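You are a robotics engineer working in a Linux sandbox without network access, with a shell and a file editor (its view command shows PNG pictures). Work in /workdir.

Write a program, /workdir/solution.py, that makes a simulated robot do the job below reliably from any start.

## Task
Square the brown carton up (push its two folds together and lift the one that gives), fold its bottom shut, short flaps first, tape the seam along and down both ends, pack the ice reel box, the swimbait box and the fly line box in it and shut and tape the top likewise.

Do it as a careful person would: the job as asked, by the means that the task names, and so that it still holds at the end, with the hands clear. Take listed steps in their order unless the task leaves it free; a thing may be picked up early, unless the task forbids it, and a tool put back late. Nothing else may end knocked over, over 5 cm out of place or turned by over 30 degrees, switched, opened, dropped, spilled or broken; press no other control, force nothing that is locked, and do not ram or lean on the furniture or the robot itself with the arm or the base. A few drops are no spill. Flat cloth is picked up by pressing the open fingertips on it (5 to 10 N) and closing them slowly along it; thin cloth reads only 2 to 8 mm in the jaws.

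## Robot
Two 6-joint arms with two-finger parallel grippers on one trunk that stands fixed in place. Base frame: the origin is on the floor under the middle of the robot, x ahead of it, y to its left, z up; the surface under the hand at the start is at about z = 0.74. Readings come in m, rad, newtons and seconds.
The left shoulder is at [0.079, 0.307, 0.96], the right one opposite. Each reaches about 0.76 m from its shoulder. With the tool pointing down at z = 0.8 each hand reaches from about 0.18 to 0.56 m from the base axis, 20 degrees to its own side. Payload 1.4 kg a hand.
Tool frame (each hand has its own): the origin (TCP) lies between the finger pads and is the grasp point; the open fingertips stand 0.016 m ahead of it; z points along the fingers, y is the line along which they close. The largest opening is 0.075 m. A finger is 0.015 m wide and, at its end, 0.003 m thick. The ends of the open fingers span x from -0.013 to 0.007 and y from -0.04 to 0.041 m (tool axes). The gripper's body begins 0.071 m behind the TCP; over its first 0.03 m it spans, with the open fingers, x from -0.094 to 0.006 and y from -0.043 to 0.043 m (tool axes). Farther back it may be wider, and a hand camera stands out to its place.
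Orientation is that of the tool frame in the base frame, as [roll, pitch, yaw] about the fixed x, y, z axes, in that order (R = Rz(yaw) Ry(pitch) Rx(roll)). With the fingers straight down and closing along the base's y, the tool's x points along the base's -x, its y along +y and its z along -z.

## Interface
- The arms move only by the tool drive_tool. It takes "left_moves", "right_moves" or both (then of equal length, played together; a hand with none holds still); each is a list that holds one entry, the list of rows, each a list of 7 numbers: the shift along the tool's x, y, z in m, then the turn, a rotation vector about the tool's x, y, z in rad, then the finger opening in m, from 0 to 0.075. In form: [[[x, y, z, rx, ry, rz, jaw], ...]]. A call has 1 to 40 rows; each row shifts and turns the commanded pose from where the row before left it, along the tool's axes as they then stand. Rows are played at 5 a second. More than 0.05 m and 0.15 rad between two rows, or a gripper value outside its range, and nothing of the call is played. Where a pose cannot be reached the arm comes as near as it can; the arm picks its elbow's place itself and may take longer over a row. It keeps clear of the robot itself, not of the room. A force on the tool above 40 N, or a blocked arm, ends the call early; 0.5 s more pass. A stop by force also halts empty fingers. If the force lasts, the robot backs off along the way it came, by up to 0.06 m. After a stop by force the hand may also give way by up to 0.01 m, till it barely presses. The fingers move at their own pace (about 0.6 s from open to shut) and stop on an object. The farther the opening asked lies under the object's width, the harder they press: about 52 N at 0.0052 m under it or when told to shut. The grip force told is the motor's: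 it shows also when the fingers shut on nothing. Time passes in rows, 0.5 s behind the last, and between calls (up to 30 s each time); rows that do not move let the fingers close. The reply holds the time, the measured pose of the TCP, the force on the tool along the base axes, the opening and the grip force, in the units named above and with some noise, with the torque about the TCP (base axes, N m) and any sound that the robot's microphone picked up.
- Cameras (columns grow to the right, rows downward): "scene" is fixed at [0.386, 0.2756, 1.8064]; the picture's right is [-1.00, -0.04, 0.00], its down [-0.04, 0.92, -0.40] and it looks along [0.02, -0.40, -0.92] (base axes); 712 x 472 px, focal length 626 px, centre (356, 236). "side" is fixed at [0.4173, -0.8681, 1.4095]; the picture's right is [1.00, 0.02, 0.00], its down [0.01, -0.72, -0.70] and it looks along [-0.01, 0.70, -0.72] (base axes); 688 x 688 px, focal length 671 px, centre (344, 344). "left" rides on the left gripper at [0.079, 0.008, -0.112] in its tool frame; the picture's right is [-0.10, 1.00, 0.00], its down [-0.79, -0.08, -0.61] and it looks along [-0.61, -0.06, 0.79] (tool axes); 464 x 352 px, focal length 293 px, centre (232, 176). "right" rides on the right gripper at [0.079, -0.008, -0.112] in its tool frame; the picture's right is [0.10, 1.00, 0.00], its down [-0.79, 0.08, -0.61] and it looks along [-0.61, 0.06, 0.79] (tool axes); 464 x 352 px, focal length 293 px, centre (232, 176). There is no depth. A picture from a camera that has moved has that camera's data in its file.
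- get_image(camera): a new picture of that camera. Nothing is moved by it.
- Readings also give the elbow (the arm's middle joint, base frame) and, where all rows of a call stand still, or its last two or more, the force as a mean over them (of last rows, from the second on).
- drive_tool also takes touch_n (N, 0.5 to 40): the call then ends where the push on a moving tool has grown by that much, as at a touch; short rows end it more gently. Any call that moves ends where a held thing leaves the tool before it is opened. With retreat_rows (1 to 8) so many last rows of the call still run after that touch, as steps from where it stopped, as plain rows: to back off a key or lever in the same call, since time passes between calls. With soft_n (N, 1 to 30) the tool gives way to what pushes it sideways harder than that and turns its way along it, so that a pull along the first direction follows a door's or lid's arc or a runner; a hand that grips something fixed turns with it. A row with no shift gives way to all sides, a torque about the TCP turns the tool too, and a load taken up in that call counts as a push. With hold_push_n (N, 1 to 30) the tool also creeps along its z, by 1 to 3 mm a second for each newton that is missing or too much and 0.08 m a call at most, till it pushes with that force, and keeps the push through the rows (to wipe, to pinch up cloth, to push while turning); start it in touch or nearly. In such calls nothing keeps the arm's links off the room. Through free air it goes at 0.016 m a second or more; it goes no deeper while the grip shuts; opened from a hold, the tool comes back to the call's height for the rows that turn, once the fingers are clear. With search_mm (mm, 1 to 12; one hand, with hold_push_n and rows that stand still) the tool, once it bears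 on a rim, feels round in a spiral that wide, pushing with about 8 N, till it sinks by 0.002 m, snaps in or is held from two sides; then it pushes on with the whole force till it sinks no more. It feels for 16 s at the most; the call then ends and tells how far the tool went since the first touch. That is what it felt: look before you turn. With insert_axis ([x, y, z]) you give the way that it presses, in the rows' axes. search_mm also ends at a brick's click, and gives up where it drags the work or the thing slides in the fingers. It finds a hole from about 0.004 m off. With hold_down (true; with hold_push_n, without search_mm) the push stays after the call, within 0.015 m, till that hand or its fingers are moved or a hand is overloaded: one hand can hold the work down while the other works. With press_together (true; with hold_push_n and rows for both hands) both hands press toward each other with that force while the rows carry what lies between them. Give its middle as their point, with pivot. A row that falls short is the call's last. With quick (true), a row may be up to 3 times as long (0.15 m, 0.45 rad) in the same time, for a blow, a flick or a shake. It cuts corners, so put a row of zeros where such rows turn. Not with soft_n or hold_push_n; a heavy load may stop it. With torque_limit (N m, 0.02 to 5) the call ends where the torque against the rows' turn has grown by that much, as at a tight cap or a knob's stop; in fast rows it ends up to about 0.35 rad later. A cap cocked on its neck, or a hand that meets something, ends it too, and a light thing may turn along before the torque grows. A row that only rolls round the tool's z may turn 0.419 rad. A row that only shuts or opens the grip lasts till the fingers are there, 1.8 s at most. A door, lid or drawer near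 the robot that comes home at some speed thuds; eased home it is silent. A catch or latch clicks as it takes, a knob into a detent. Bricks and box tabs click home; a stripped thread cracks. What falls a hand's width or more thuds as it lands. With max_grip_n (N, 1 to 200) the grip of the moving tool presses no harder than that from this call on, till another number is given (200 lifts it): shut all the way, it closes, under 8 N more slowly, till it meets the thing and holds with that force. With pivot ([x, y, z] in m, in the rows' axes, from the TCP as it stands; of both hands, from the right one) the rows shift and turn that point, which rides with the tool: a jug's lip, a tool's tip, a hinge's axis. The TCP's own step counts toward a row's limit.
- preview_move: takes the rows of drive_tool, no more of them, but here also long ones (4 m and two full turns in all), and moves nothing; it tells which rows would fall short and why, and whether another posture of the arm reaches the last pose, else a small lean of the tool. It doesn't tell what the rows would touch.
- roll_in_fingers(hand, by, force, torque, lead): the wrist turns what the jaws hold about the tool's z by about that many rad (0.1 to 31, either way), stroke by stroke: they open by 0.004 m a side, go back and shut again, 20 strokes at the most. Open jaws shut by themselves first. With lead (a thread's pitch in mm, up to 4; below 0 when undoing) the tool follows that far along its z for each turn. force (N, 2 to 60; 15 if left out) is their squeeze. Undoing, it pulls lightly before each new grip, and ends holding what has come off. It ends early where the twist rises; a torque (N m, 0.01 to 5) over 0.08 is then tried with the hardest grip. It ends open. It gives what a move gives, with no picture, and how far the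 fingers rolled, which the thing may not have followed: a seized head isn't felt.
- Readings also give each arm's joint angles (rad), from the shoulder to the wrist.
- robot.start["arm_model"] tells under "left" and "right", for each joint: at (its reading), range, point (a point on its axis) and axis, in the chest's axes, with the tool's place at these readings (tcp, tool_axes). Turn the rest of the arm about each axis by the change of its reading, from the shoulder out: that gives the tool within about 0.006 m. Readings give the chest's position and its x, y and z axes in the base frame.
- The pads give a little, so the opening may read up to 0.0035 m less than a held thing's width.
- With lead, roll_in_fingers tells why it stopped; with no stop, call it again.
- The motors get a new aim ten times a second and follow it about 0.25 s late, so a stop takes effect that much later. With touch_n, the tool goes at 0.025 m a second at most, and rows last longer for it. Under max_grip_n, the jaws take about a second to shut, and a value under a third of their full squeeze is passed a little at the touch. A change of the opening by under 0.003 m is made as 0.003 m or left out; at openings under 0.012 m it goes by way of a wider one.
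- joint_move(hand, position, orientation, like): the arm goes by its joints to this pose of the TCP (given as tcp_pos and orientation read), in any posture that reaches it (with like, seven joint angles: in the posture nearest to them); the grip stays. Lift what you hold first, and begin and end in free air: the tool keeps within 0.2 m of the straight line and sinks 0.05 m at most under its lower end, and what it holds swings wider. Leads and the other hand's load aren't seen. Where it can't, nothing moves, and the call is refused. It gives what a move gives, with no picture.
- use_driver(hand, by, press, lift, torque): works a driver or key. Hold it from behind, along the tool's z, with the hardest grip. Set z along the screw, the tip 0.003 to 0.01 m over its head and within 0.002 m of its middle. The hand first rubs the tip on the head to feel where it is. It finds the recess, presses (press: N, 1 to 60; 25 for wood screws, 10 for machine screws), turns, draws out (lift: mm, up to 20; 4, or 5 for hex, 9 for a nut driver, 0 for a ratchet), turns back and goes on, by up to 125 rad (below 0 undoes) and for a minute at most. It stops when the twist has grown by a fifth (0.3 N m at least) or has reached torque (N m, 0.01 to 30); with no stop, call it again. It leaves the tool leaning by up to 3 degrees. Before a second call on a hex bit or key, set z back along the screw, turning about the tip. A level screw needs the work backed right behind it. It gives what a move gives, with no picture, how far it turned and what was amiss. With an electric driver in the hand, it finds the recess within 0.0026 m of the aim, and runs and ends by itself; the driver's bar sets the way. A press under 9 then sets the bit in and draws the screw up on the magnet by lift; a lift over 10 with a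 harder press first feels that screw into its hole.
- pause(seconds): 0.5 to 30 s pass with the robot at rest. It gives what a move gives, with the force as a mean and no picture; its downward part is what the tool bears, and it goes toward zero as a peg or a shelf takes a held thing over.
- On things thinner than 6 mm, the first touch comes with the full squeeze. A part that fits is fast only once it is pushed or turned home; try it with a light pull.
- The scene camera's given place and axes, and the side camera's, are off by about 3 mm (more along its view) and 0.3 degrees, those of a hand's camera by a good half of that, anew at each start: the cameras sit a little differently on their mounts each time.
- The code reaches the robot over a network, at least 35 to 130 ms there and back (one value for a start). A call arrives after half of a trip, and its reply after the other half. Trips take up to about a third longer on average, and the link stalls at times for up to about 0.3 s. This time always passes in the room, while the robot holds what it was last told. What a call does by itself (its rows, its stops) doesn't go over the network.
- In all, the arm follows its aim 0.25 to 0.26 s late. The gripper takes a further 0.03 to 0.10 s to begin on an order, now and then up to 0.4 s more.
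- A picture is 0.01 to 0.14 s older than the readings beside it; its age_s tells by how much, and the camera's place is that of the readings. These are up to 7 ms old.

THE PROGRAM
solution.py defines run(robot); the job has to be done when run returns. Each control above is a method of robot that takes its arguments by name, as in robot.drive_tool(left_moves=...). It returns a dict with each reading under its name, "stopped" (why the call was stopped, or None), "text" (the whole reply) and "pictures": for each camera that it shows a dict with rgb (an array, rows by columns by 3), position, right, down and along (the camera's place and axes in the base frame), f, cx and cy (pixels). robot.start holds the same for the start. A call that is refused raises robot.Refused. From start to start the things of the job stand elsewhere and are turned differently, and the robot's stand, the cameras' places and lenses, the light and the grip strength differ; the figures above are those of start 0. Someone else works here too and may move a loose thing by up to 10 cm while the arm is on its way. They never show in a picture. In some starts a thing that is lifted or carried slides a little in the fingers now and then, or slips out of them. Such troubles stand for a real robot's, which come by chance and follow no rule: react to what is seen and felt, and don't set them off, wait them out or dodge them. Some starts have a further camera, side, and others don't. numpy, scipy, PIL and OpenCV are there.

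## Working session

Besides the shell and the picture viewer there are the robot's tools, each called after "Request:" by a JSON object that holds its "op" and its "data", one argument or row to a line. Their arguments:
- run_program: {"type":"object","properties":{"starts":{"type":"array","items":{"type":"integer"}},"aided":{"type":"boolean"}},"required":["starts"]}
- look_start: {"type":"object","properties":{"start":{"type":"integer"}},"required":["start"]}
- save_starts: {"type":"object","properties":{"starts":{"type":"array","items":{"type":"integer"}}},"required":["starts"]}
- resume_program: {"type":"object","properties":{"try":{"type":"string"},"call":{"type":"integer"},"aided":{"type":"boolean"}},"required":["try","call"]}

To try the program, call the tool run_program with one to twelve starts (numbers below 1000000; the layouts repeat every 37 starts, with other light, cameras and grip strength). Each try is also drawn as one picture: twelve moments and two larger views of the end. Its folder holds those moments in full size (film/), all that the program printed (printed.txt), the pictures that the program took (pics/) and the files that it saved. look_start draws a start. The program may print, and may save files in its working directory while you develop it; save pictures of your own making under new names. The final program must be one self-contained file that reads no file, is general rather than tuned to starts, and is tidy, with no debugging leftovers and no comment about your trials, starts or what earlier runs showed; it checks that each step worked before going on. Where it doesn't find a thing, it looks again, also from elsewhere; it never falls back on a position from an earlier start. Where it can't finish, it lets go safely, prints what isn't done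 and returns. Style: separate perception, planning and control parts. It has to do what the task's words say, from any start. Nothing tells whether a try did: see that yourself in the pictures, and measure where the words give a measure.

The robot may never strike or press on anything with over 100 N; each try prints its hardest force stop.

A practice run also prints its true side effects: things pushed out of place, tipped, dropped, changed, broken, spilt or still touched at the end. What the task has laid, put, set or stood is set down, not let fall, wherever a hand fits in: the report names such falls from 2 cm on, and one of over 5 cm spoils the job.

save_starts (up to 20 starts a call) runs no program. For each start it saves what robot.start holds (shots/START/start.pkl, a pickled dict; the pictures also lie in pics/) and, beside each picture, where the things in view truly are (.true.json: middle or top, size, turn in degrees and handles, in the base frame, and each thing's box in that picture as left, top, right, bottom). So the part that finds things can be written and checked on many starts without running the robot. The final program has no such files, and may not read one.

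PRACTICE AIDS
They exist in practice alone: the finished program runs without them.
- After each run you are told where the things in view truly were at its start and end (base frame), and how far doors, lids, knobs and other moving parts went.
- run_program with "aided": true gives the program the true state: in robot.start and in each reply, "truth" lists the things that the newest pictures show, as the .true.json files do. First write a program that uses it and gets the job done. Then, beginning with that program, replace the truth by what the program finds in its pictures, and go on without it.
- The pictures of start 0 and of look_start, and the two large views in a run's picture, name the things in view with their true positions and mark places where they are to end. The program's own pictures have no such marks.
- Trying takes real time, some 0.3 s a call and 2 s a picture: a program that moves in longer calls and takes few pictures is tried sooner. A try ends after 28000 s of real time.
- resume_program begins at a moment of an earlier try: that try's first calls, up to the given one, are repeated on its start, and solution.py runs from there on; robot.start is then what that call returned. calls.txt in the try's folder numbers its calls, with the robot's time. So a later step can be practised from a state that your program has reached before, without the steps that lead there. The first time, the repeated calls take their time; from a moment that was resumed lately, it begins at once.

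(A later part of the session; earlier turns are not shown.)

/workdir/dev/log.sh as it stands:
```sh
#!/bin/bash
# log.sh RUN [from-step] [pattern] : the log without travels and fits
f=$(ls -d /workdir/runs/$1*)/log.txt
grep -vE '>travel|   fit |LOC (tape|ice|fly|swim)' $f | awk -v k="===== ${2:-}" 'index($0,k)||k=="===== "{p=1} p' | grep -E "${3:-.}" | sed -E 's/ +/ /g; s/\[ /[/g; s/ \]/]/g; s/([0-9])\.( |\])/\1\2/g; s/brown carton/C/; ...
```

```bash
cd /workdir; cat src/43_* src/45_* src/46_* src/49_*
```

```text
# ----------------------------------------------------------------------------------------------
# Planning: sliding the flat carton and squaring it up. A place is the middle of the wall that it lies on
# ----------------------------------------------------------------------------------------------

FOLD, SHORT_WALL = INSIDE[0] / 2, INSIDE[1]
FLAT_MIDDLE, FLAT_SIZE = pose((SHORT_WALL / 2, 0, 0.006)), (0.372, 0.255, 0.012)
PAD_EDGE = vec(-0.003, -OPEN / 2, 0.016)
TABLE_FRICTION = 0.38
NOTCH, OVERBENT = 0.008, 139 * DEG


def flat_room(scene, places):
    """How far a flat carton at these places is from other things, and its walls from the table's edge."""
    rim = Block(FLAT_MIDDLE, FLAT_SIZE).rim(0, 0.03)
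    points = apply(places, rim[rim[:, 2] > 0.006])
    room = clearance(with_radii(points, np.zeros(points.shape[-2])), scene.blocks(CARTON))
    walls = apply(places, np.column_stack(grid((-FOLD, FOLD + SHORT_WALL), (-0.02, 0.02), [0])))
    return room, scene.inland(walls).min(axis=-1)


def lowest_tip(axes):
    return TIP - np.clip(5 * axes[..., 2, :], -1, 1) * (0.008, 0.002, 0)


def pressed_along(hand, axes, spots, push):
    """A stroke in which the fingertips come down on something, slide it through these spots and let go."""
    pulls = TABLE_FRICTION * push * unit(np.gradient(spots, axis=0) + 1e-9) - push * Z
    spots = np.vstack([spots[0] + 0.03 * Z, spots[0], spots[0], spots, spots[-1], spots[-1], spots[-1] + 0.03 * Z])
    forces = np.vstack([np.zeros((2, 3)), -push * Z, pulls, -push * Z, np.zeros((2, 3))])
    return Stroke(hand, placed(lowest_tip(axes), axes, spots), forces)


def plan_slide(scene, goal):
    """Strokes in which both hands press on top of the carton and slide it toward a pose; and how far it gets."""
    carton, axes, plans = scene.carton, attitudes(range(0, 46, 15), 30), []
    axes, hull, flat = axes[np.abs(axes[:, 2, 0]) < 0.45], carton.hull(), carton.is_flat()
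    height = 0.009 if flat else hull.corners()[:, 2].max() - TABLE
    for share, order in itertools.product((1, 0.6, 0.35), (HANDS, HANDS[::-1])):
        way = between(carton.frame, goal, np.linspace(0, share, 9))
        pick, inset = grid(np.arange(len(axes)), vec(0, 0.2))
        trailing = -0.15 * height * unit(way[-1, :3, 3] - way[0, :3, 3] + 1e-9) @ way[0, :3, :3] * (0, 1, 1)
        spots, tools, scores = {}, {}, {}
        for hand, end in zip(order, (-1, 1)):
            spots[hand] = apply(way, end * (0.8 - inset[:, None]) * hull.half[0] * X + trailing)
            spots[hand][..., 2] = TABLE + height
            tools[hand] = placed(TIP, axes[pick], spots[hand][::4])
            scores[hand] = worth(hand, np.concatenate([tools[hand], shifted(tools[hand][::2], 0.03 * Z)]), 0,
                                 scene.blocks(CARTON)) - inset / 5
            palms = arm_balls(hand, shifted(tools[hand][0], -height * Z), 0)[:, PALM.start:]
            scores[hand] = np.minimum(scores[hand], PER_METRE * clearance(palms, [TABLE_BLOCK]) - 0.08)
        try:
            chosen, score = best_pair(tools, scores, dict.fromkeys(HANDS, 0), "slide the carton")
        except Mishap:
            continue
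        strokes = [pressed_along(hand, axes[pick[chosen[hand]]], spots[hand][:, chosen[hand]], 9 if flat else 5)
                   for hand in HANDS]
        plans.append((min(score, 0.2) + 0.15 * share, strokes, way[-1]))
        if score > 0.15:
            break
    if not plans:
        raise Mishap("the arms find no way to slide the carton")
    return max(plans, key=lambda plan: plan[0])[1:]


class Squaring:
    """The left hand props one fold; a pad of the open right hand pushes the other fold and swings it up and over."""

    def __init__(self, place, opened):
        self.place, self.opened = place, opened
        self.levels = dict.fromkeys(HANDS, 0.0)

    def prop(self, back, height):
        axes = tool_axes(swung(-Z, X, 35 * DEG), -Y)
        return self.place @ placed(TIP, axes, vec(-FOLD - back, 0, self.levels["left"] + height))

    def pad(self, angle, out, up, tilt=20):
        """The pad's edge at an offset from the fold, as that stands with the walls opened by this angle."""
        spot = FOLD * X + SHORT_WALL * swung(X, Z, angle) + vec(out, 0, self.levels["right"] + up)
        return self.place @ placed(PAD_EDGE, tool_axes(swung(-Z, -X, tilt * DEG), -Y), spot)

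    def beside(self, height):
        """Both hands a little outside the folds of the flat carton."""
        return {"left": self.prop(0.02, height), "right": self.pad(0, 0.018, height)}

    def lift(self):
        """Both hands' strokes, from beside the folds till the walls stand upright."""
        angles = vec(0, 0, 0, 6, 10, 15, 22, 30, 40, 50, 60, 70, 80, 90) * DEG
        angles = np.maximum(angles, self.opened)
        squeeze = np.interp(angles / DEG, (6, 10, 15, 22, 30, 50), (26, 14, 6, 4, 2, 0))
        squeeze *= np.append((0, 0.15), np.ones(len(angles) - 2))
        pads = np.array([self.pad(angle, -0.006, NOTCH - SHORT_WALL * np.sin(FLAT)) for angle in angles])
        props = [self.prop(0.02, 0.001), self.prop(0.004, 0.001)] + [self.prop(0.004, 0)] * (len(pads) + 1)
        pads = np.concatenate([[self.pad(angles[0], 0.018, NOTCH - SHORT_WALL * np.sin(FLAT))] * 3, pads])
        squeeze = np.append(np.zeros(3), squeeze)[:, None]
        down = 8 * (np.arange(len(pads)) > 1)[:, None] * Z
        toward = unit(apply(self.place, -FOLD * X) - apply(pads, PAD_EDGE))
        return [Stroke("left", props, 0.85 * squeeze * self.place[:3, 0] - down),
                Stroke("right", pads, squeeze * toward, PAD_EDGE)]

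    def steady(self):
        """The right hand takes the upper corner between its fingers."""
        return self.pad(88 * DEG, -0.002, BOARD - 0.024)

    def overbend(self):
        """The creases spring back, so the corner is taken far beyond upright."""
        return [self.pad(angle, -0.002, BOARD - 0.012, 8) for angle in np.linspace(93 * DEG, OVERBENT, 8)]

    def release(self):
        back = [self.pad(angle * DEG, -0.002, BOARD - 0.009, 8) for angle in (135, 120, 105, 95, 85, 75)]
        return back + [self.pad(75 * DEG, 0.01, 0.04, 8)]

    def worth(self, blocks):
        """The worth of squaring at each of a stack of places."""
        left = [self.prop(0.02, 0.004), self.prop(0.06, 0.12)]
        right = [self.pad(0, 0.018, 0.004), self.pad(SHUT, 0, 0), self.pad(OVERBENT, 0, 0, 8)]
        return worth("right", right, OPEN, blocks, score=worth("left", left, 0, blocks))


# ----------------------------------------------------------------------------------------------
# Planning: moving and turning the squared carton
# ----------------------------------------------------------------------------------------------

def carry_way(thing, goal, lift):
    """Poses from where a thing is to a goal, a little over the table all the way. It rolls about a level axis."""
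    shares, tipping = np.linspace(0, 1, 9), cross(goal[2, :3], thing.frame[2, :3])
    roll = unit(tipping + 1e-9) * np.arccos(np.clip(goal[2, :3] @ thing.frame[2, :3], -1, 1))
    way = between(thing.frame, goal @ pose(axes=rot(-roll)), shares) @ pose(axes=rot(shares[:, None] * roll))
    return shifted(thing.resting(way), lift * Z)


def way_room(scene, carton, way):
    """How far the carton stays from other things and from the robot's body."""
    hull = at(carton, pose()).hull()
    points = apply(way, hull.rim(0, 0.04)).reshape(-1, 3)
    return clearance(with_radii(points, np.zeros(len(points))), scene.blocks(CARTON) + TRUNK)


def plan_pinch(scene, goals, lift):
    """A hand, its grip on an upper flap, where it comes from, and the carton's way to one of the goals.

    The first goals are preferred.
    """
    carton = scene.carton
    all_grips, all_hovers, fits = pinches(carton)
    blocks, plans = scene.blocks(CARTON) + [TABLE_BLOCK], []
    for hand in HANDS:
        first = worth(hand, carton.frame @ np.array([all_hovers, all_grips]), PINCH_OPENING, blocks, score=fits)
        keep = np.argsort(-first)[:min(np.sum(first > LEAST), 400)]
        grips, hovers = all_grips[keep], all_hovers[keep]
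        for rank, goal in enumerate(goals if len(keep) else ()):
            way = carry_way(carton, goal, lift)
            room = way_room(scene, carton, way) - min(way_room(scene, carton, way[:1]) - 0.01, 0)
            frames = np.concatenate([carton.frame[None], way[::2], goal[None]])
            tools = np.concatenate([[carton.frame @ hovers], way[::2, None] @ grips, [goal @ hovers]])
            score = worth(hand, tools[1:], 0.01, blocks, score=np.minimum(first[keep], PER_METRE * room))
            for frame, moment in zip(frames, tools):
                good = score > 0
                links = arm_balls(hand, moment[good], 0)[:, LINKS]
                score[good] = np.minimum(score[good], PER_METRE * clearance(links, [at(carton, frame).hull()]) - 0.1)
            k = score.argmax()
            plans.append((score[k] - 0.002 * rank, hand, grips[k], hovers[k], np.concatenate([way, goal[None]])))
    return plans[best(vec(0, *[plan[0] for plan in plans]), "move the carton") - 1]


class Pads:
    """Candidate poses that set a pad of the open hand on a wall, so near its edge that the other finger is beyond it.

    The carton hangs between two pads as from a stiff hinge. They take it by the corner that stays uppermost
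    in a roll, and turn with it only till it would tip by itself.
    """

    SHARES = np.clip(np.arange(-1, 10) / 8, 0, 1)

    def __init__(self, scene, hand, side, up):
        carton = scene.carton
        round_about, tilt, finger = grid(np.arange(0, 360, 10) * DEG, np.arange(25, 51, 5) * DEG, vec(-1, 1))
        inward = swung(cross(Z, side), Z, round_about)
        along, closing = swung(inward, -side, tilt), finger[:, None] * swung(-side, -inward, tilt)
        spot = side * OUTSIDE / 2 + np.clip(np.round(carton.frame[2, :3] + up), 0.021 - OUTSIDE / 2, (0, 0.0575, 0.068))
        slips = np.interp(self.SHARES, (0, 0.1, 0.65, 1), (0, 0.1, 0.1, 0.45)) * SHUT
        self.hand, self.side, self.blocks = hand, side, scene.blocks(CARTON) + [TABLE_BLOCK]
        self.points = PAD_EDGE * np.where(finger[:, None] > 0, 1, (1, -1, 1))
        grips = placed(self.points, tool_axes(along, cross(closing, along)), spot)
        self.grips = np.array([turned(grips, slip * cross(carton.frame[2, :3], up), spot) for slip in slips])
        self.besides = shifted(self.grips[[0, -1]], 0.012 * side)
        self.hovers = self.besides @ pose(-0.03 * Z)
        fits = clearance(moved_balls(self.besides, both_fingers(OPEN)), [at(carton, pose()).hull()]).min(axis=0) > 0.007
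        self.score = worth(hand, [carton.frame @ self.hovers[0]], OPEN, self.blocks + [carton.hull()], score=AMPLE * fits)

    def tools(self, way):
        """The candidates' poses as they come to the wall, carry the carton along a way and leave."""
        coming, leaving = ([way[end] @ poses[end] for poses in (self.hovers, self.besides, self.grips)] for end in (0, -1))
        return np.array([*coming, *way[:, None] @ self.grips, *leaving[::-1]])

    def worths(self, way):
        tools = [*(way[:, None] @ shifted(self.grips, -0.012 * self.side))[1::2], way[-1] @ self.hovers[1]]
        return worth(self.hand, tools, OPEN, self.blocks, score=self.score)

    def stroke(self, way, index):
        forces = np.pad(-SQUEEZE * way[:, :3, :3] @ self.side, ((3, 3), (0, 0)))
        return Stroke(self.hand, self.tools(way)[:, index], forces, self.points[index])


def plan_squeeze(scene, goals):
    """The worth, the strokes and the goal of a roll of the carton between both hands, which hold its end walls."""
    carton = scene.carton
    pair = {hand: Pads(scene, hand, X * SIDE[hand] * np.sign(carton.frame[1, 0]), goals[0][2, :3]) for hand in HANDS}

    def carry(rank):
        way = np.concatenate([carton.frame[None], carry_way(carton, goals[rank], 0.008), goals[rank][None]])
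        room = PER_METRE * way_room(scene, carton, way[2:])
        picks, score = best_pair({hand: pads.tools(way)[4:13:4] for hand, pads in pair.items()},
                                 {hand: np.minimum(pads.worths(way), room) for hand, pads in pair.items()},
                                 dict.fromkeys(HANDS, OPEN), "take the carton between them", count=20)
        return score - 0.002 * rank, [pair[hand].stroke(way, picks[hand]) for hand in HANDS], goals[rank]

    return best_plan(carry, range(len(goals)), lambda plan: plan[0])


# ----------------------------------------------------------------------------------------------
# Planning: picking boxes up, setting them aside and packing them
# ----------------------------------------------------------------------------------------------

HOVER = 0.055
FLOOR = -0.045
WORK_AREA = Block(pose((0.36, -0.18, TABLE)), (0.44, 0.66, 0.2))
# The ends of the carton stay free, so that the short flaps can be creased deep into it.
PACKING = {"ice reel box": upright(vec(0, 0.031, FLOOR), 0),
           "fly line box": upright(vec(0, -0.032, FLOOR), 0),
           "swimbait box": upright(vec(0, 0, FLOOR + 0.039), SHUT)}


def width_in(box, grip):
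    return 2 * np.abs(grip[:3, 1]) @ box.solids[0].half


def box_grips(box):
    """Tool poses in a box's frame that take it by two upright faces, and how much speaks against each."""
    half, up = box.solids[0].half, np.rint(box.frame[2, :3])
    tilt, camera, along = grid(np.arange(-60, 61, 5) * DEG, vec(-1, 1), vec(-0.6, -0.3, 0, 0.3, 0.6))
    grips, costs = [], []
    for closing in np.eye(3):
        if closing @ up == 0 and closing @ half < 0.03:
            length = cross(up, closing)
            axes = tool_axes(swung(-up, length, tilt), camera[:, None] * swung(length, up, tilt))
            spots = along[:, None] * length * half + (np.abs(up) @ half - 0.023) * up
            grips.append(placed(TIP, axes, spots))
            costs.append(0.12 * np.abs(along) + 0.03 * np.abs(tilt))
    return np.concatenate(grips), np.concatenate(costs)


def picks(scene, name, hand):
    """The grips with which a hand can take a box where it lies, and their worth."""
    box = scene.things[name]
    grips, costs = box_grips(box)
    tools = box.frame @ grips
    score = worth(hand, [tools, shifted(tools, HOVER * Z)], OPEN, scene.blocks(name), slack=0.004)
    palms = arm_balls(hand, tools, OPEN)[:, PALM]
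    score = np.minimum(score, PER_METRE * clearance(palms, [TABLE_BLOCK] + box.blocks()))
    keep = (score > LEAST) & (clearance(arm_balls(hand, tools, OPEN), [TABLE_BLOCK]) > 0.002)
    return grips[keep], score[keep], costs[keep]


def parking_spots(scene, name, keep_free):
    """Poses for a box in easy reach of the left hand, away from other things and from some blocks."""
    box = scene.things[name]
    frames = scattered(box.frame, spots_in((0.24, 0.56), (0.1, 0.45), 0.025), np.arange(0, 360, 30) * DEG)
    rim = apply(frames, box.solids[0].rim(0, 0.03))
    points = with_radii(rim, np.zeros(rim.shape[1]))
    room = np.min([clearance(points, scene.blocks(name)) - 0.03, clearance(points, keep_free),
                   scene.inland(rim).min(axis=1) - 0.015], axis=0)
    reach = np.linalg.norm(frames[:, :2, 3] - ARM_BASE["left"][:2], axis=1)
    score = 2 * np.minimum(room, 0.02) - np.maximum(np.abs(reach - 0.33) - 0.07, 0) - 0.15 * gap(frames, box.frame)[0]
    order = np.argsort(-score)
    return frames[order[room[order] > 0][:72]]


def plan_transfer(scene, name, goals):
    """A hand, its grip on a box and one of the goals, for a move across the table."""
    plans = []
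    for hand in HANDS:
        grips, first, costs = picks(scene, name, hand)
        for rank, goal in enumerate(goals if len(grips) else ()):
            tools = goal @ grips
            score = worth(hand, [tools, shifted(tools, HOVER * Z)], OPEN, scene.blocks(name), score=first)
            rating = np.where(score > LEAST, 1 + np.minimum(score, 0.25) - costs - 0.0005 * rank, 0)
            plans.append((rating.max(), hand, grips[rating.argmax()], goal))
    return plans[best(vec(0, *[plan[0] for plan in plans]), "move the " + name) - 1][1:]


def plan_pull(scene, name):
    """A stroke that presses on a box which is out of a good grip's reach, and draws it nearer."""
    box = scene.things[name]
    top = box.frame[:3, 3] * (1, 1, 2) - TABLE * Z
    hand = max(HANDS, key=lambda h: SIDE[h] * (top[1] + 0.12))
    axes = attitudes(range(0, 61, 10), 20)
    home = heading(ARM_BASE[hand] - top)
    ways = [0.12 * swung(X, Y, home + turn * DEG) for turn in (0, -20, 20, -40, 40, -60, 60)]
    rim = apply(box.frame, box.solids[0].rim(0, 0.03))
    rooms = [clearance(with_radii((rim + vec(0.3, 0.6, 1)[:, None, None] * way).reshape(-1, 3), np.zeros(3 * len(rim))),
                       scene.blocks(name)) for way in ways]
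    spots = top + np.linspace(0, 1, 4)[:, None] * ways[np.argmax(np.minimum(rooms, 0.02))]
    tools = [placed(TIP, axes, spot) for spot in (spots[0] + 0.03 * Z, spots[0], spots[-1])]
    score = worth(hand, tools, 0, scene.blocks(name) + [TABLE_BLOCK]) - 0.2 * np.abs(axes[:, 2, 1])
    return pressed_along(hand, axes[best(score, "reach the " + name)], spots, 4)


def packing_way(carton, box, lean, half_turn):
    """The box's poses from over the carton down to its place; it leans so that the hand keeps off the wall."""
    spot = PACKING[box.name]
    attitude = rot(-heading(box.frame[:3, :3] @ longest_level_axis(box)) * Z) @ box.frame[:3, :3]
    axes = rot(lean * np.sign(spot[1, 3]) * X) @ spot[:3, :3] @ rot(half_turn * np.pi * Z) @ attitude
    goal = pose(spot[:3, 3] - (box.corners() @ axes.T)[:, 2].min() * Z, axes)
    over = crease(Y)[2] + FLAP + 0.015 - spot[2, 3]
    return carton.frame @ shifted(goal, np.array([over * Z - 0.5 * spot[1, 3] * Y, 0.055 * Z, 0 * Z]))


def longest_level_axis(box):
    return X if abs(box.frame[2, 0]) < 0.7 else Y


def plan_packing(scene, name):
    """A hand, its grip on a box, and the box's way down into the carton."""
    carton, box, plans = scene.carton, scene.things[name], []
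    blocks = scene.blocks(CARTON, *ITEMS) + carton.blocks()
    for hand in HANDS:
        grips, first, costs = picks(scene, name, hand)
        leans = vec(5, 8, 11) * DEG if PACKING[name][1, 3] else [0]
        for lean, half_turn in itertools.product(leans if len(grips) else (), (0, 1)):
            way = packing_way(carton, box, lean, half_turn)
            tools = np.concatenate([way, [between(way[0], way[1], 0.5)]])[:, None] @ grips
            score = worth(hand, tools, width_in(box, grips[0]) + 0.006, blocks, slack=0.004, score=first)
            rating = np.where(score > LEAST, 1 + np.minimum(score, 0.25) - 0.3 * costs - 0.3 * lean, 0)
            plans.append((rating.max(), hand, grips[rating.argmax()], way))
    return plans[best(vec(0, *[plan[0] for plan in plans]), "pack the " + name) - 1]


# ----------------------------------------------------------------------------------------------
# Planning: the places on the table at which both arms can do each part of the work
# ----------------------------------------------------------------------------------------------

SQUARING_PLACE = upright(vec(0.41, -0.06, TABLE), -105 * DEG)
TAPING_PLACE = upright(vec(0.425, -0.19, TABLE), -45 * DEG)
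ROLLING_PLACES = upright(vec((0.35, -0.04, TABLE), (0.34, -0.06, TABLE), (0.44, 0, TABLE)), vec(-80, -75, -90) * DEG)
PACKING_PLACE = upright(vec(0.33, 0.05, TABLE), -60 * DEG)


def around(place, shift, turn):
    """Places near one, the nearest first."""
    steps = np.linspace(-1, 1, 9)
    x, y, yaw = grid(shift * steps, shift * steps, turn * steps[::2])
    order = np.argsort(np.hypot(x, y) + 0.15 * np.abs(yaw), kind="stable")
    return shifted(place @ upright(vec(0, 0, 0), yaw), np.column_stack([x, y, 0 * x]))[order]


def free_places(scene, carton, places, attitude=np.eye(3), room=0.025):
    """The carton's poses at those places where it has the table under it and keeps clear of other things."""
    frames = carton.resting(places @ pose(axes=attitude))
    rim = apply(frames, at(carton, pose()).hull().rim(0, 0.03))
    free = clearance(with_radii(rim, np.zeros(rim.shape[1])), scene.blocks(CARTON) + TRUNK) > room
    return frames[free & (scene.inland(rim).min(axis=1) > -0.015)]


def either_way(frames):
    """Each pose and its half turn about the vertical."""
    return np.array([frame @ upright(vec(0, 0, 0), turn) for frame in frames for turn in (0, np.pi)])


def taping_places(scene):
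    return free_places(scene.without(*ITEMS), Carton(0), around(TAPING_PLACE, 0.06, 10 * DEG))


def packing_places(scene):
    return free_places(scene, Carton(0, lower=[SHUT] * 4), around(PACKING_PLACE, 0.08, 30 * DEG), room=0.012)


def plan_stand_up(scene):
    """The pinch that stands a lying carton on its far end, at the taping place if it can."""
    places = taping_places(scene)
    nearby = free_places(scene, Carton(0), around(shifted(TAPING_PLACE, (-0.04, 0.05, 0)), 0.04, 40 * DEG))
    goals = either_way(np.concatenate([places[:1], places[3:20:8], nearby[::40]]))
    return plan_pinch(scene, [scene.carton.resting(goal) for goal in goals], 0.02)


def rolling_places(scene, rolled=0):
    """Poses for a carton that is rolled toward the robot, a quarter turn at a time, till its open end is up."""
    carton = scene.carton
    quarter = int(carton.frame[2, 2] > -0.7) + rolled
    return free_places(scene, carton, around(ROLLING_PLACES[quarter], 0.04, 10 * DEG),
                       rot((2 + quarter) * SHUT * X), room=0.012)


def squaring_worths(scene, places):
    """How good these places are for squaring the carton: in reach, on the table and clear of the other things."""
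    room, support = flat_room(scene, places)
    return np.min([Squaring(places, FLAT).worth(scene.blocks(CARTON)), 20 * room, 10 * support + 0.1], axis=0)


def stand_up_worth(scene, place):
    try:
        return plan_stand_up(scene.having(Carton(0, frame=lying(place, SHUT))))[0]
    except Mishap:
        return 0


def plan_squaring_place(scene):
    """Where to square the carton, so that it is also handy for standing it up; and the worth of that place."""
    places = around(SQUARING_PLACE, 0.06, 8 * DEG)
    score = squaring_worths(scene, places)
    distance, angle = gap(places, SQUARING_PLACE)
    plans = []
    for index in np.argsort(distance + 0.15 * angle - np.minimum(score, 0.22))[:12]:
        plans.append((places[index], min(score[index], stand_up_worth(scene, places[index]) + 0.02)))
        if plans[-1][1] > 0.2:
            break
    return max(plans, key=lambda plan: plan[1])
```

```bash
cd /workdir; ls runs | tail -8; dev/log.sh 068 9 | tail -50; ls runs/068*/pics | tail -30
```

```text
062_start0
063_start7
064_start7
065_start7
066_start7
067_start7
068_start7
069_start7
[604 914s] LOC C (.330,.051,.792,-61) [sc, si, le] err[-3.3 7.4 0.4] -0.7d lean-0.2 up[8 0 0 3] w88? b 90 90 90 90 t -1 0 0 0 @.266,.007,.792 y120 t90
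[605 919s] put_in:2594 | l[.356 .069 .785] e[1 1 1] 0.8d F[1 1 3] g56 f14:btf+2 P16:rtf+0 held[-4 -1 1] w88? b 90 90 90 90 t -1 0 0 0 @.266,.007,.792 y120 t90
[606 920s] MOVED ice reel box [0.36, .063, .771] 119.0 -> [.361, .064, .767] 120.0 0
[606 920s] fingers left 64.0mm 0.1N
[607 924s] put_in:2597 | l[.341 0.06 .969] e[0 0 -2] 0.3d F[-1 1 -1] g64 w88? b 90 90 90 90 t -1 0 0 0 @.269,.010,.792 y119 t90
[616 930s] LOC C (.337,.051,.792,-61) [le, ri, sc, si] err[1.7 1.6 0.4] -0.2d lean1.5 up[1 0 0 2] w88 b 90 90 90 90 t -1 0 0 0 @.269,.010,.792 y119 t90
[616 930s] FLAPS (.336,.051,.792,-61) err[1.3 2.5 0.4] -0.1d lean1.2 up[1 0 0 2] w88 b 90 90 90 90 t -1 0 0 0 @.269,.010,.792 y119 t90
[619 930s] find ice reel box 1 32 0.03 3
[619 930s] find ice reel box 1 23 0.04 3
[623 943s] find ice reel box 0 0 0.00 3
[625 945s] find ice reel box 0 0 0.00 4
[627 948s] find ice reel box 0 0 0.00 5
[630 951s] find ice reel box 0 0 0.00 6
[633 954s] find ice reel box 0 0 0.00 7
[635 956s] find ice reel box 0 0 0.00 8
[637 958s] find ice reel box 0 0 0.00 9
[639 961s] find ice reel box 0 0 0.00 10
[642 965s] find ice reel box 0 0 0.00 11
[644 968s] find ice reel box 0 0 0.00 12
Traceback (most recent call last):
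 File "solution.py", line 2766, in run
 try: step()
 ~~~~^^
 File "solution.py", line 2583, in pack
 self.achieve(lambda: name in self.packed, lambda: self.put_in(name), attempts=6)
 ~~~~~~~~~~~~^^^^^^^^^^^^^^^^^^^^^^^^^^^^^^^^^^^^^^^^^^^^^^^^^^^^^^^^^^^^^^^^^^^^
 File "solution.py", line 2273, in achieve
 act()
 ~~~^^
 File "solution.py", line 2583, in <lambda>
 self.achieve(lambda: name in self.packed, lambda: self.put_in(name), attempts=6)
 ~~~~~~~~~~~^^^^^^
 File "solution.py", line 2601, in put_in
 box = self.lookout.locate(name, self.lookout.views(hand))
 File "solution.py", line 2663, in f
 r = old(s, *a, **k); after(s, r, *a, **k); return r
 File "solution.py", line 2186, in locate
 self.find_anew(name, views, *other_shapes)
 ~~~~~~~~~~~~~~^^^^^^^^^^^^^^^^^^^^^^^^^^^^
 File "solution.py", line 2191, in find_anew
 self.scene.put(nearest_twin(self.search([thing, *other_shapes], resting_attitudes(thing), views), thing.frame))
 ~~~~~~~~~~~^^^^^^^^^^^^^^^^^^^^^^^^^^^^^^^^^^^^^^^^^^^^^^^^^^^^^^^^^
 File "solution.py", line 2663, in f
 r = old(s, *a, **k); after(s, r, *a, **k); return r
 File "solution.py", line 2169, in search
 raise Stuck(f"the {name} is nowhere to be seen")
<run_path>.Stuck: the ice reel box is nowhere to be seen
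PRINT FAILED 9 packing the ice reel box ile "solution.py", line 2169, in search
 raise Stuck(f"the {name} is nowhere to be seen")
<run_path>.Stuck: the ice reel box is nowhere to be seen
667_side.json
667_side.png
668_scene.json
668_scene.png
669_side.json
669_side.png
670_left.json
670_left.png
673_scene.json
673_scene.png
674_side.json
674_side.png
676_right.json
676_right.png
678_left.json
678_left.png
681_left.json
681_left.png
684_right.json
684_right.png
686_left.json
686_left.png
688_right.json
688_right.png
690_left.json
690_left.png
693_right.json
693_right.png
695_right.json
695_right.png
```

```bash
cd /workdir; cat src/30_* src/32_* src/42_*
```

```text
# ----------------------------------------------------------------------------------------------
# Perception: pictures, colours and outlines
# ----------------------------------------------------------------------------------------------

# A colour is a line of (log red/green, log blue/green) values from pale to deep, with a tolerance,
# and the least and the most brightness beside that of the table.
TABLE_COLOUR = vec(-0.06, 0.045)
COLOURS = {
    "card": ((0.28, -0.40), (0.40, -0.62), 0.12, (0.2, 9)),
    "tape": ((0.47, -0.85), (0.66, -1.50), 0.15, (0.2, 9)),
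    "blue": ((-0.27, 0.46), (-0.70, 0.95), 0.17, (0.12, 9)),
    "green": ((-0.36, -0.42), (-1.20, -0.95), 0.24, (0.15, 9)),
    "yellow": ((0.20, -0.90), (0.32, -2.40), 0.19, (0.2, 9)),
    "red": ((0.75, -0.05), (1.80, -0.20), 0.28, (0.2, 9)),
    "paper": ((0.0, -0.02), (0.14, -0.2), 0.09, (1.1, 9)),
    "table": ((-0.05, 0.03), (-0.10, 0.10), 0.06, (0.6, 1.35)),
}
PRINTED = ("blue", "green", "yellow", "paper")
EDGES = [(a, b) for a, b in itertools.combinations(range(8), 2) if np.abs(CORNERS[a] - CORNERS[b]).sum() == 2]


def sample(image, pixels):
    flat = pixels.reshape(-1, 2)[:, ::-1].T
    planes = image.reshape(*image.shape[:2], -1)
    values = [ndimage.map_coordinates(planes[..., k], flat, order=1, mode="nearest") for k in range(planes.shape[2])]
    return np.stack(values, axis=-1).reshape(pixels.shape[:-1] + image.shape[2:])


def camera_frame(picture):
    return pose(picture["position"], unit(np.array([picture[k] for k in ("right", "down", "along")])).T)


class View:
    """A picture with its camera's pose and a mask of the parts in which the robot is not in the way."""

    def __init__(self, camera, picture, calibration, arms):
        self.camera, self.given = camera, camera_frame(picture)
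        self.frame = calibration.camera(camera, self.given)
        self.focal, self.centre = picture["f"], vec(picture["cx"], picture["cy"]) - 0.5
        self.rgb = np.asarray(picture["rgb"], np.float32)
        self.free = np.ones(self.rgb.shape[:2], np.uint8)
        for balls in arms:
            for limb in np.split(balls, LIMB_ENDS):
                self.hide(limb)
        smooth = cv2.GaussianBlur(self.rgb, (0, 0), 0.7) + 3
        self.chroma, self.light = np.log(smooth[..., [0, 2]] / smooth[..., 1:2]), smooth.mean(axis=-1)
        self.balance()
        self.likeness = {}

    def hide(self, balls, margin=3):
        balls = balls[self.depth(balls[:, :3]) > 0.03]
        if len(balls):
            radii = self.focal * balls[:, 3] / self.depth(balls[:, :3]) + margin
            ring = swung(X[:2], Y[:2], np.arange(12) * np.pi / 6)
            self.fill(self.free, self.project(balls[:, :3])[:, None] + radii[:, None, None] * ring, 0)

    def balance(self):
        """Take out the picture's colour cast and brightness, by the table's colour."""
        x, y = grid(np.arange(0.2, 0.8, 0.015), np.arange(-0.7, 0.5, 0.015))
        pixels = self.project(np.column_stack([x, y, np.full(len(x), TABLE)]))
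        pixels = pixels[self.lookup(self.free, pixels) > 0]
        chroma, light = sample(self.chroma, pixels), sample(self.light, pixels)
        table = (np.linalg.norm(chroma - TABLE_COLOUR, axis=-1) < 0.13) & (light > 70) & (light < 200)
        if table.sum() > 40:
            self.chroma -= np.float32(np.median(chroma[table], axis=0) - TABLE_COLOUR)
        self.light /= np.median(light[table]) if table.sum() > 40 else 125

    def like(self, colour):
        """For each pixel, from 0 to 1, how well it matches the colour. Tape and print count as what they are on."""
        if colour not in self.likeness:
            pale, deep, tolerance, (dark, bright) = map(np.float32, COLOURS[colour])
            share = np.clip(dot(self.chroma - pale, deep - pale) / dot(deep - pale, deep - pale), 0, 1)
            off = self.chroma - pale - share[..., None] * (deep - pale)
            likeness = ((self.light > dark) & (self.light < bright)) / (1 + (dot(off, off) / tolerance ** 2) ** 2)
            if colour == "card":
                likeness = np.maximum(likeness, self.like("tape"))
            if colour in PRINTED:
                likeness = cv2.morphologyEx(likeness, cv2.MORPH_CLOSE, cv2.getStructuringElement(cv2.MORPH_ELLIPSE, (9, 9)))
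            self.likeness[colour] = likeness
        return self.likeness[colour]

    def project(self, points, frame=None):
        local = apply(inverse(self.frame if frame is None else frame), points)
        return self.centre + self.focal * local[..., :2] / np.maximum(local[..., 2:], 0.01)

    def depth(self, points):
        return (points - self.frame[:3, 3]) @ self.frame[:3, 2]

    def clear_to(self, points, blocks):
        """Which points the camera has in sight, with neither the robot nor these blocks in the way."""
        seen = (self.lookup(self.free, self.project(points)) > 0) & (self.depth(points) > 0.03)
        for block in blocks:
            seen &= ~block.hides(self.frame[:3, 3], points)
        return seen

    @staticmethod
    def lookup(image, pixels):
        column, row = np.moveaxis(np.rint(pixels).astype(int), -1, 0)
        within = (column >= 0) & (column < image.shape[1]) & (row >= 0) & (row < image.shape[0])
        return image[row * within, column * within] * within

    @staticmethod
    def fill(mask, pixels, value):
        hull = cv2.convexHull(np.int32(8 * np.clip(pixels, -3000, 3000)).reshape(-1, 2))
        cv2.fillConvexPoly(mask, hull, value, shift=3)

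    def cover(self, blocks):
        """The pixels that these blocks would cover."""
        mask = np.zeros_like(self.free)
        for block in blocks:
            if self.depth(block.corners()).max() > 0.02:
                self.fill(mask, self.project(block.corners()), 1)
        return mask


class Outline:
    """Points on the silhouette of some blocks, as one view would show it, with their outward normals."""

    def __init__(self, view, blocks, hiding=(), pitch=6):
        self.view = view
        owners, points, normals = [np.zeros(0, int)], [np.zeros((0, 3))], [np.zeros((0, 2))]
        for index, block in enumerate(blocks):
            facing = CORNERS * block.local(view.frame[:3, 3]) > block.half
            corners = view.project(block.corners())
            for a, b in EDGES:
                length = np.hypot(*(corners[b] - corners[a]))
                count = round(min(length, 600) / pitch)
                if count and facing[a][CORNERS[a] == CORNERS[b]].sum() == 1:
                    normal = (corners[b] - corners[a])[::-1] * (1, -1) / length
                    shares = (np.arange(count)[:, None] + 0.5) / count
                    owners.append(np.full(count, index))
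                    points.append((CORNERS[a] + shares * (CORNERS[b] - CORNERS[a])) * block.half)
                    normals.append(np.tile(normal * np.sign(normal @ (corners[a] - corners.mean(axis=0))), (count, 1)))
        self.owners, self.points, self.normals = map(np.concatenate, (owners, points, normals))
        places = self.places(blocks)
        pixels, covered = view.project(places), view.cover(blocks)
        keep = view.clear_to(places, hiding)
        for out in (-3, 3):
            keep &= view.lookup(view.free, pixels + out * self.normals) > 0
        for out in (2, 4):
            keep &= view.lookup(covered, pixels + out * self.normals) == 0
        self.owners, self.points, self.normals, self.pixels = (
            values[keep] for values in (self.owners, self.points, self.normals, pixels))
        self.scale = view.focal / max(view.depth(blocks[0].frame[:3, 3]), 0.1)
        self.edges, self.weights = self.pixels, np.zeros(len(self.pixels))

    def places(self, blocks):
        frames = np.array([block.frame for block in blocks])[self.owners]
        return dot(frames[:, :3, :3], self.points[:, None]) + frames[:, :3, 3]

    def search(self, colour, within):
        """Find along each normal where the colour ends, within some distance on the thing."""
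        if len(self.pixels):
            reach = int(np.clip(within * self.scale, 3, 40))
            steps = np.arange(-reach - 3, reach + 4)
            lines = self.pixels[:, None] + steps[:, None] * self.normals[:, None]
            likeness = sample(self.view.like(colour), lines)
            free = ndimage.minimum_filter1d(self.view.lookup(self.view.free, lines), 7, axis=1)
            drops = (free * ndimage.correlate1d(likeness, vec(1, 1, 1, 0, -1, -1, -1) / 3, axis=1))[:, 3:-3]
            best = np.argmax(drops * (1 - 0.3 * (steps[3:-3] / reach) ** 2), axis=1)
            self.weights = np.clip(2 * drops[np.arange(len(best)), best] - 0.5, 0, 1)
            self.edges = self.pixels + self.sharpened(self.sharpened(steps[3:-3][best]))[:, None] * self.normals
        return self

    def sharpened(self, offsets):
        across = offsets[:, None] + np.linspace(-2.5, 2.5, 11)
        rgb = sample(self.view.rgb, self.pixels[:, None] + across[..., None] * self.normals[:, None])
        contrast = unit(rgb[:, :2].mean(axis=1) - rgb[:, -2:].mean(axis=1) + 1e-3)
        contrast -= 0.8 * contrast.mean(axis=1, keepdims=True)
        falls = np.maximum(-np.diff(dot(rgb, contrast[:, None]), axis=1), 1e-3) ** 2
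        return dot(falls, across[:, 1:] - 0.25) / falls.sum(axis=1)

    def misses(self, blocks, frame=None):
        """How far the points lie beyond their edges, as a length on the thing."""
        return dot(self.view.project(self.places(blocks), frame) - self.edges, self.normals) / self.scale


def adjust(misses, weights, values, spread, width):
    """Robust Gauss-Newton steps toward small weighted misses, for values that are expected near zero."""
    base = misses(values)
    slopes = np.column_stack([(misses(values + 0.01 * step) - base) * 100 for step in np.diag(spread)])
    change = np.zeros(len(values))
    for scale in width * vec(3, 2, 1.5, 1, 1, 1):
        trust = weights / (1 + ((base + slopes @ change) / scale) ** 2) ** 2 / width ** 2
        normal = slopes.T @ (slopes * trust[:, None]) + np.eye(len(values))
        change = -np.linalg.solve(normal, slopes.T @ (trust * base) + values / spread)
    return values + change * spread


def agreement(outlines, blocks, within=0.0025):
    """How many points of the outlines lie on edges in the pictures, and how many there are."""
    hits = np.concatenate([(line.weights > 0.3) & (np.abs(line.misses(blocks)) < within) for line in outlines])
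    return hits.sum(), len(hits)


# ----------------------------------------------------------------------------------------------
# Perception: calibration, and finding the things
# ----------------------------------------------------------------------------------------------

JOINT_DOUBT = vec(0.5, 1.0, 1.0, 2.0, 2.0, 3.0) * DEG
MOUNT_DOUBT = vec(*[0.0018] * 3, *[0.2 * DEG] * 3)
FIXED_DOUBT = vec(0.003, 0.003, 0.006, *[0.3 * DEG] * 3)
PLACE_DOUBT = vec(0.03, 0.03, 0.3)
GRIP_DOUBT = vec(0.008, 0.001, 0.008, 0.5 * DEG, 8 * DEG, 0.5 * DEG)
NARROWING = (0.024, 0.012, 0.006, 0.003, 0.003)


def read_pose(reading, hand):
    return pose(reading[hand + "_tcp_pos"], Rotation.from_euler("xyz", reading[hand + "_orientation"]).as_matrix())


def nudged(frame, values):
    """A pose slid along the table and turned about its own place."""
    return shifted(turned(frame, values[2] * Z, frame[:3, 3]), (values[0], values[1], 0))


class Calibration:
    """What lies between the told poses of hands and cameras and the true ones."""

    def __init__(self, start):
        self.cameras = list(start["pictures"])
        self.mounts = {hand: inverse(read_pose(start, hand)) @ camera_frame(start["pictures"][hand]) for hand in HANDS}
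        self.doubt = np.concatenate([JOINT_DOUBT] * 2 + [MOUNT_DOUBT if c in HANDS else FIXED_DOUBT for c in self.cameras])
        self.values = np.zeros(len(self.doubt))

    def bent(self, hand, tool, sense):
        offsets = self.values.reshape(-1, 6)[HANDS.index(hand)]
        return bent(hand, tool, sense * (offsets + sag(hand, tool))) @ inverse(bent(hand, tool, 0)) @ tool

    def true(self, hand, read):
        return self.bent(hand, read, 1)

    def read(self, hand, true):
        return self.bent(hand, true, -1)

    def camera(self, camera, given):
        if camera in HANDS:
            given = self.true(camera, given @ inverse(self.mounts[camera])) @ self.mounts[camera]
        error = self.values.reshape(-1, 6)[2 + self.cameras.index(camera)]
        return given @ pose(error[:3], rot(error[3:]))

    def fit(self, views, carton, hiding):
        """Fit all errors, and the carton's place, to its outline in many views."""
        start, values = carton.frame, np.append(self.values, np.zeros(3))

        def misses(trial):
            self.values, carton.frame = trial[:-3], nudged(start, trial[-3:])
            blocks = carton.blocks()
            for view in views:
                view.frame = self.camera(view.camera, view.given)
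            return np.concatenate([line.misses(blocks) for line in lines])

        for within in (0.036, 0.024) + NARROWING:
            lines = [Outline(view, carton.blocks(), hiding).search("card", within) for view in views]
            weights = 0.05 * np.concatenate([line.weights for line in lines])
            values = adjust(misses, weights, values, np.append(self.doubt, PLACE_DOUBT), within / 3)
            misses(values)
        return Fit(carton, *agreement(lines, carton.blocks()))


class Fit:
    """A thing as fitted to some views: how many points of its outline they show, and what share lie on edges."""

    def __init__(self, thing, hits, shown):
        self.thing, self.hits, self.shown, self.share = thing, hits, shown, hits / max(shown, 1)
        self.merit = hits * self.share


def best_fit(fits):
    return max(fits, key=lambda fit: fit.merit)


def at(thing, frame):
    twin = copy.copy(thing)
    twin.frame = frame
    return twin


def variants(thing, holder=None):
    """The thing as a function of the values that pictures can correct, and how far each may be off."""
    if holder is not None:
        seat = inverse(holder) @ thing.frame
        return lambda values: at(thing, holder @ pose(values[:3], rot(values[3:])) @ seat), GRIP_DOUBT
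    if not isinstance(thing, Carton) or thing.is_flat():
        return lambda values: at(thing, nudged(thing.frame, values)), PLACE_DOUBT

    def shape(values):
        carton = thing.changed(lean=thing.lean + values[3], upper=thing.upper + values[4:])
        return at(carton, carton.resting(nudged(thing.frame, values)))

    loose = np.where(np.abs(thing.upper - SHUT) < 12 * DEG, 1, 8) if thing.stands() else np.ones(4)
    return shape, np.concatenate([PLACE_DOUBT, [5 * DEG if thing.stands() else 20 * DEG], loose * DEG])


def refined(views, thing, hiding, narrowing=NARROWING, holder=None):
    """Fit a thing to the views from nearby: on the table, or in the fingers of a tool at the holder's pose."""
    shape, spread = variants(thing, holder)
    values = np.zeros(len(spread))
    (colour, _), = thing.parts.items()

    def seen(trial):
        variant = shape(trial)
        return moved(variant.frame, variant.parts[colour])

    def misses(trial):
        blocks = seen(trial)
        return np.concatenate([line.misses(blocks) for line in lines])

    for within in narrowing:
        lines = [Outline(view, seen(values), hiding).search(colour, within) for view in views]
        weights = np.concatenate([line.weights * (0.15 if line.view.camera in HANDS else 0.1) for line in lines])
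        values = adjust(misses, weights, values, spread, within / 3)
    return Fit(shape(values), *agreement(lines, seen(values)))


def board_edges(boards):
    """Points along the side edges and the far edge of boards, each with the direction that leaves the board there."""
    across, along = np.linspace(-0.92, 0.92, 12), np.linspace(-0.3, 0.9, 5)
    points = np.vstack([X + across[:, None] * Y] + [along[:, None] * X + side * Y for side in (-1, 1)])
    outward = np.repeat([X, -Y, Y], [len(across), len(along), len(along)], axis=0)
    return (np.array([apply(board.frame, points * board.half) for board in boards]),
            np.array([outward @ board.frame[:3, :3].T for board in boards]))


def edge_evidence(view, points, outward, hiding):
    """How plainly card ends at each of these points: from a little below zero to one, and zero out of sight."""
    contrast = 0
    for offset in (0.003, 0.006):
        inside, outside = (view.project(points + sense * offset * outward) for sense in (-1, 1))
        shade = np.log(sample(view.light, inside) / sample(view.light, outside))
        card = sample(view.like("card"), inside)
        contrast += card * np.minimum(2.5 * np.abs(shade) + 1 - sample(view.like("card"), outside), 1) - 0.3 * (1 - card)
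    return (contrast / 2 - 0.15) * view.clear_to(points - 0.004 * outward, hiding) * view.clear_to(points + 0.006 * outward, ())


def with_flap_read(views, carton, index, hiding):
    """The carton with an upper flap at the angle at which it explains most edges that nothing else explains."""
    angles = np.arange(-10, 121 if index in SHORTS else 91, 2) * DEG
    flaps = moved(carton.seat(index), [flap(SIDES[index], angle) for angle in angles])
    others = carton.without_flap(index)
    own, rest = board_edges(flaps), board_edges([board for board in others if board.half[0] < FLAP / 1.9])
    score = -2.0 * np.minimum(np.abs(angles - carton.upper[index]), 1)
    for view in views:
        weight = 1 if view.camera in HANDS else 0.5
        score += weight * edge_evidence(view, *own, hiding + others).sum(axis=1)
        taken = np.maximum(edge_evidence(view, *rest, hiding + others), 0)
        score -= [weight * np.sum(taken * board.hides(view.frame[:3, 3], rest[0] - 0.004 * rest[1])) for board in flaps]
    return carton.folded([index], angles[np.argmax(ndimage.gaussian_filter1d(score, 1))])


def likeliest(views, thing, frames, inset, pitch, count=1):
    """Those of many poses at which the thing's edges lie best within its colour."""
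    (colour, blocks), = thing.parts.items()
    points = np.vstack([block.rim(inset, pitch) for block in blocks])
    points = points[np.unique(np.rint(points / (0.7 * pitch)), axis=0, return_index=True)[1]]
    votes = [(view, view.free * np.minimum(2.5 * cv2.blur(view.like(colour), (3, 3)) - 1, 1)) for view in views]
    scores = np.concatenate([sum(view.lookup(vote, view.project(apply(part, points))).sum(axis=-1) for view, vote in votes)
                             for part in np.array_split(frames, len(frames) // 2000 + 1)])
    chosen = []
    for _ in range(count):
        chosen.append(frames[scores.argmax()])
        distance, angle = gap(frames, chosen[-1])
        scores[(distance < 0.04) & (angle < 25 * DEG)] = -np.inf
    return chosen


def scattered(frame, spots, turns):
    """A pose moved to each spot on the table and turned by each angle."""
    spot, turn = grid(np.arange(len(spots)), turns)
    return upright(np.column_stack([spots[spot], np.full(len(spot), frame[2, 3])]), turn) @ pose(axes=frame[:3, :3])


def spots_in(xs, ys, pitch):
    return np.column_stack(grid(np.arange(*xs, pitch), np.arange(*ys, pitch)))


def spots_with(views, colour, height, count):
    """The spots above the table at which the views agree best on this colour."""
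    spots = spots_in((0.1, 0.9), (-0.85, 0.6), 0.008)
    points = np.column_stack([spots, np.full(len(spots), height)])
    votes = sum(view.lookup(view.free * (cv2.blur(view.like(colour), (5, 5)) - 0.2), view.project(points))
                for view in views)
    best = np.argsort(-votes)[:count]
    return spots[best[votes[best] > 0.2]]


def guesses(views, thing, attitudes):
    """A few likely poses of a thing anywhere on the table, resting in one of these attitudes."""
    (colour, blocks), = thing.parts.items()
    found = []
    for axes in attitudes:
        frame = thing.resting(pose(axes=axes))
        if colour == "card":
            frames = scattered(frame, spots_in((0.2, 0.66), (-0.5, 0.3), 0.015), np.arange(-90, 90, 6) * DEG)
            found += likeliest(views, thing, frames, 0.008, 0.06, count=3)
        elif colour == "paper":
            frames = scattered(frame, spots_in((0.45, 0.9), (-0.45, 0.2), 0.012), np.arange(-28, 29, 4) * DEG)
            found += likeliest(views, thing, frames, 0.007, 0.03, count=3)
        elif len(spots := spots_with(views, colour, TABLE + 0.03, 150)):
            frames = scattered(frame, spots, np.arange(0, 360, 10) * DEG)
            frames = shifted(frames, (frames[:, :3, 3] - apply(frames, blocks[0].frame[:3, 3])) * (1, 1, 0))
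            found += likeliest(views, thing, frames, 0.004, 0.012, count=3)
    return [at(thing, frame) for frame in found]


def find(views, thing, attitudes, hiding):
    """The best fit of a thing anywhere on the table."""
    fits = [refined(views, guess, hiding, NARROWING[thing.name in ITEMS:]) for guess in guesses(views, thing, attitudes)]
    return best_fit(fits or [Fit(thing, 0, 0)])


def resting_attitudes(thing):
    """The ways in which a thing may lie on the table."""
    if thing.name in ITEMS:
        return [np.eye(3), rot(SHUT * X), rot(SHUT * Y)]
    if thing.name == GUN:
        return [np.eye(3), rot(np.pi * X), *GUN_PROPPED]
    if thing.is_flat():
        return [thing.frame[:3, :3]]
    return [np.eye(3), rot(SHUT * X), rot(np.pi * X)]


def nearest_twin(thing, frame):
    """Of a thing's poses that look alike, the one that is turned least from this frame."""
    if thing.name == GUN or gap(thing.frame, frame)[1] < SHUT:
        return thing
    twin = at(thing, nudged(thing.frame, (0, 0, np.pi)))
    if thing.name == CARTON and not thing.is_flat():
        twin = thing.half_turned()
    return min(thing, twin, key=lambda other: gap(other.frame, frame)[1])


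def right_way_round(views, carton):
    """The flat carton or its half turn, whichever has the slots of its upper layer on dark lines."""
    def darkness(twin):
        along, end, across = grid(np.linspace(0.065, 0.115, 8), [-1, 1], np.linspace(-0.012, 0.012, 17))
        points = apply(twin.place(), np.column_stack([0.04 + across, end * along, np.full(len(end), 0.01)]))
        total = 0
        for view in views:
            light = sample(view.light, view.project(points)).reshape(-1, 17)
            seen = view.clear_to(points, ()).reshape(-1, 17).all(axis=1)
            total += np.sum(seen * (np.median(light, axis=1) - light.min(axis=1) - 0.2))
        return total

    return max(carton, at(carton, nudged(carton.frame, (0, 0, np.pi))), key=darkness)


def find_table(views):
    """The outline of the part of the table that the views show."""
    xs, ys = np.arange(0.0, 1.0, 0.01), np.arange(-1.0, 0.8, 0.01)
    points = np.column_stack(grid(xs, ys, [TABLE]))
    votes = sum(view.lookup(view.free * (view.like("table") - 0.3), view.project(points)) for view in views)
    patches, count = ndimage.label(ndimage.binary_opening(votes.reshape(len(xs), -1) > 0.2, iterations=2))
    sizes = np.bincount(patches.ravel(), minlength=2)[1:]
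    table = np.isin(patches, 1 + np.flatnonzero(sizes > 0.15 * sizes.max())).ravel()
    return ConvexHull(points[table, :2]).equations if count else None


# ----------------------------------------------------------------------------------------------
# Planning: where to look from, and where to wait
# ----------------------------------------------------------------------------------------------

@functools.cache
def postures(hand):
    """Many roomy postures of an arm over the table, as joint angles and tool poses."""
    random = np.random.default_rng(0)
    joints = random.uniform(JOINT_LOW + 0.2, JOINT_HIGH - 0.2, (200000, 6))
    joints[:, 0] = SIDE[hand] * random.uniform(-1.3, 0.7, len(joints))
    tools = arm_forward(hand, joints)[0]
    x, _, z = tools[:, :3, 3].T
    keep = (x > 0.2) & (z > 0.8) & (z < 1.15) & (tools[:, 2, 2] < 0.2)
    keep &= np.abs(arm_posture(hand, tools)[0] - joints).max(axis=-1) < 0.01
    joints, tools = joints[keep], tools[keep]
    keep = own_room(arm_balls(hand, tools, OPEN)) > 0.04
    return joints[keep], tools[keep]


def stride(first, second):
    """How far apart two postures are, by the joint that takes longest."""
    return np.abs((first - second) * (1, 1, 1, 0.6, 0.5, 0.4)).max(axis=-1)


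def plan_look(scene, hand, mount, now, other_arm, points, unlike=(), facing=None, distance=0.33):
    """A tool pose from which the hand's camera sees the points: near to the present one and unlike earlier ones.

    Where the points lie on a face, facing is its normal.
    """
    joints, tools = postures(hand)
    cameras = tools @ mount
    across, down, depth = np.moveaxis(apply(inverse(cameras), points), -1, 0)
    seen = (depth > 0.14) & (np.abs(across) < 0.7 * depth) & (down > -0.54 * depth) & (down < 0.2 * depth)
    score = seen.mean(axis=1) - 2 * np.abs(depth.mean(axis=1) - distance)
    score -= 0.15 * stride(joints, arm_posture(hand, now)[0])
    if len(unlike):
        earlier = arm_posture(hand, np.array(unlike))[0]
        score += 0.5 * np.minimum(np.linalg.norm(joints[:, None] - earlier, axis=-1).min(axis=1), 1.6)
    if facing is not None:
        score += 1.5 * np.minimum(unit(cameras[:, :3, 3] - points.mean(axis=0)) @ facing, 0.75)
    order = np.argsort(-score)[:1500]
    balls = arm_balls(hand, tools[order], OPEN)
    order = order[(clearance(balls, scene.blocks() + [TABLE_BLOCK]) > 0.04) & (apart(balls, other_arm) > 0.25)][:80]
    if not len(order):
        raise Mishap("the arms find no way to take a look")
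    hidden = [np.any([block.hides(eye, points) for block in TRUNK + scene.blocks()
                      if block.distance(points).max() > 0.005], axis=0).mean() for eye in cameras[order, :3, 3]]
    return tools[order[np.argmax(score[order] - hidden)]]


def plan_rest(hand, eyes):
    """A pose to wait in, drawn back to the side, that hides little of the work from these fixed cameras."""
    yaw, out, height = grid(SIDE[hand] * np.arange(0.2, 1.3, 0.2), vec(0.2, 0.25), vec(0.96, 1.04, 1.12))
    outward = swung(X, Y, yaw)
    tools = pose(ARM_BASE[hand] * (1, 1, 0) + out[:, None] * outward + height[:, None] * Z,
                 tool_axes(swung(-Z, outward, 3 * (height - 0.9)), -outward))
    balls = arm_balls(hand, tools, OPEN)[:, PALM.start:]
    score = np.minimum(reach_margin(hand, tools), 0.3) + 5 * np.minimum(own_room(arm_balls(hand, tools, OPEN)), 0.04)
    points = np.column_stack(grid(np.linspace(0.25, 0.55, 5), np.linspace(-0.35, 0.15, 7), (0.76, 0.9)))
    for eye in eyes:
        rays, toward = unit(points - eye), balls[..., :3] - eye
        misses = np.sqrt(dot(toward, toward)[..., None] - np.maximum(toward @ rays.T, 0) ** 2) - balls[..., 3:]
        score -= (misses.min(axis=1) < 0).mean(axis=1) + (np.linalg.norm(toward, axis=-1).min(axis=1) < 0.2)
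    return tools[np.argmax(score - 0.05 * np.abs(np.abs(yaw) - 0.6))]


def plan_withdrawal(scene, hand, tool, opening, other_arm, load=None):
    """A short straight way out from wherever a hand has stopped."""
    back = -tool[:3, 2]
    home = unit((ARM_BASE[hand] + 0.2 * X - tool[:3, 3]) * (1, 1, 0))
    ways = unit(np.array([back, back + Z, Z + 0.01 * back, Z + home, back + home + Z, back + home, Z - home]))
    ends = shifted(tool, np.vstack([length * ways for length in (0.09, 0.06, 0.03)]))
    blocks = [block for thing in scene.things.values() for block in thing.blocks()] + TRUNK + [TABLE_BLOCK]
    rooms = [np.minimum(clearance(balls, blocks), spacing(balls, other_arm) - 0.03)
             for balls in (arm_balls(hand, shifted(tool, share * (ends[:, :3, 3] - tool[:3, 3])), opening, load)
                           for share in (0.25, 0.5, 1))]
    score = np.minimum(rooms, 0.05).sum(axis=0) + np.minimum(reach_margin(hand, ends) - LEAST, 0)
    return ends[np.argmax(score)]
```

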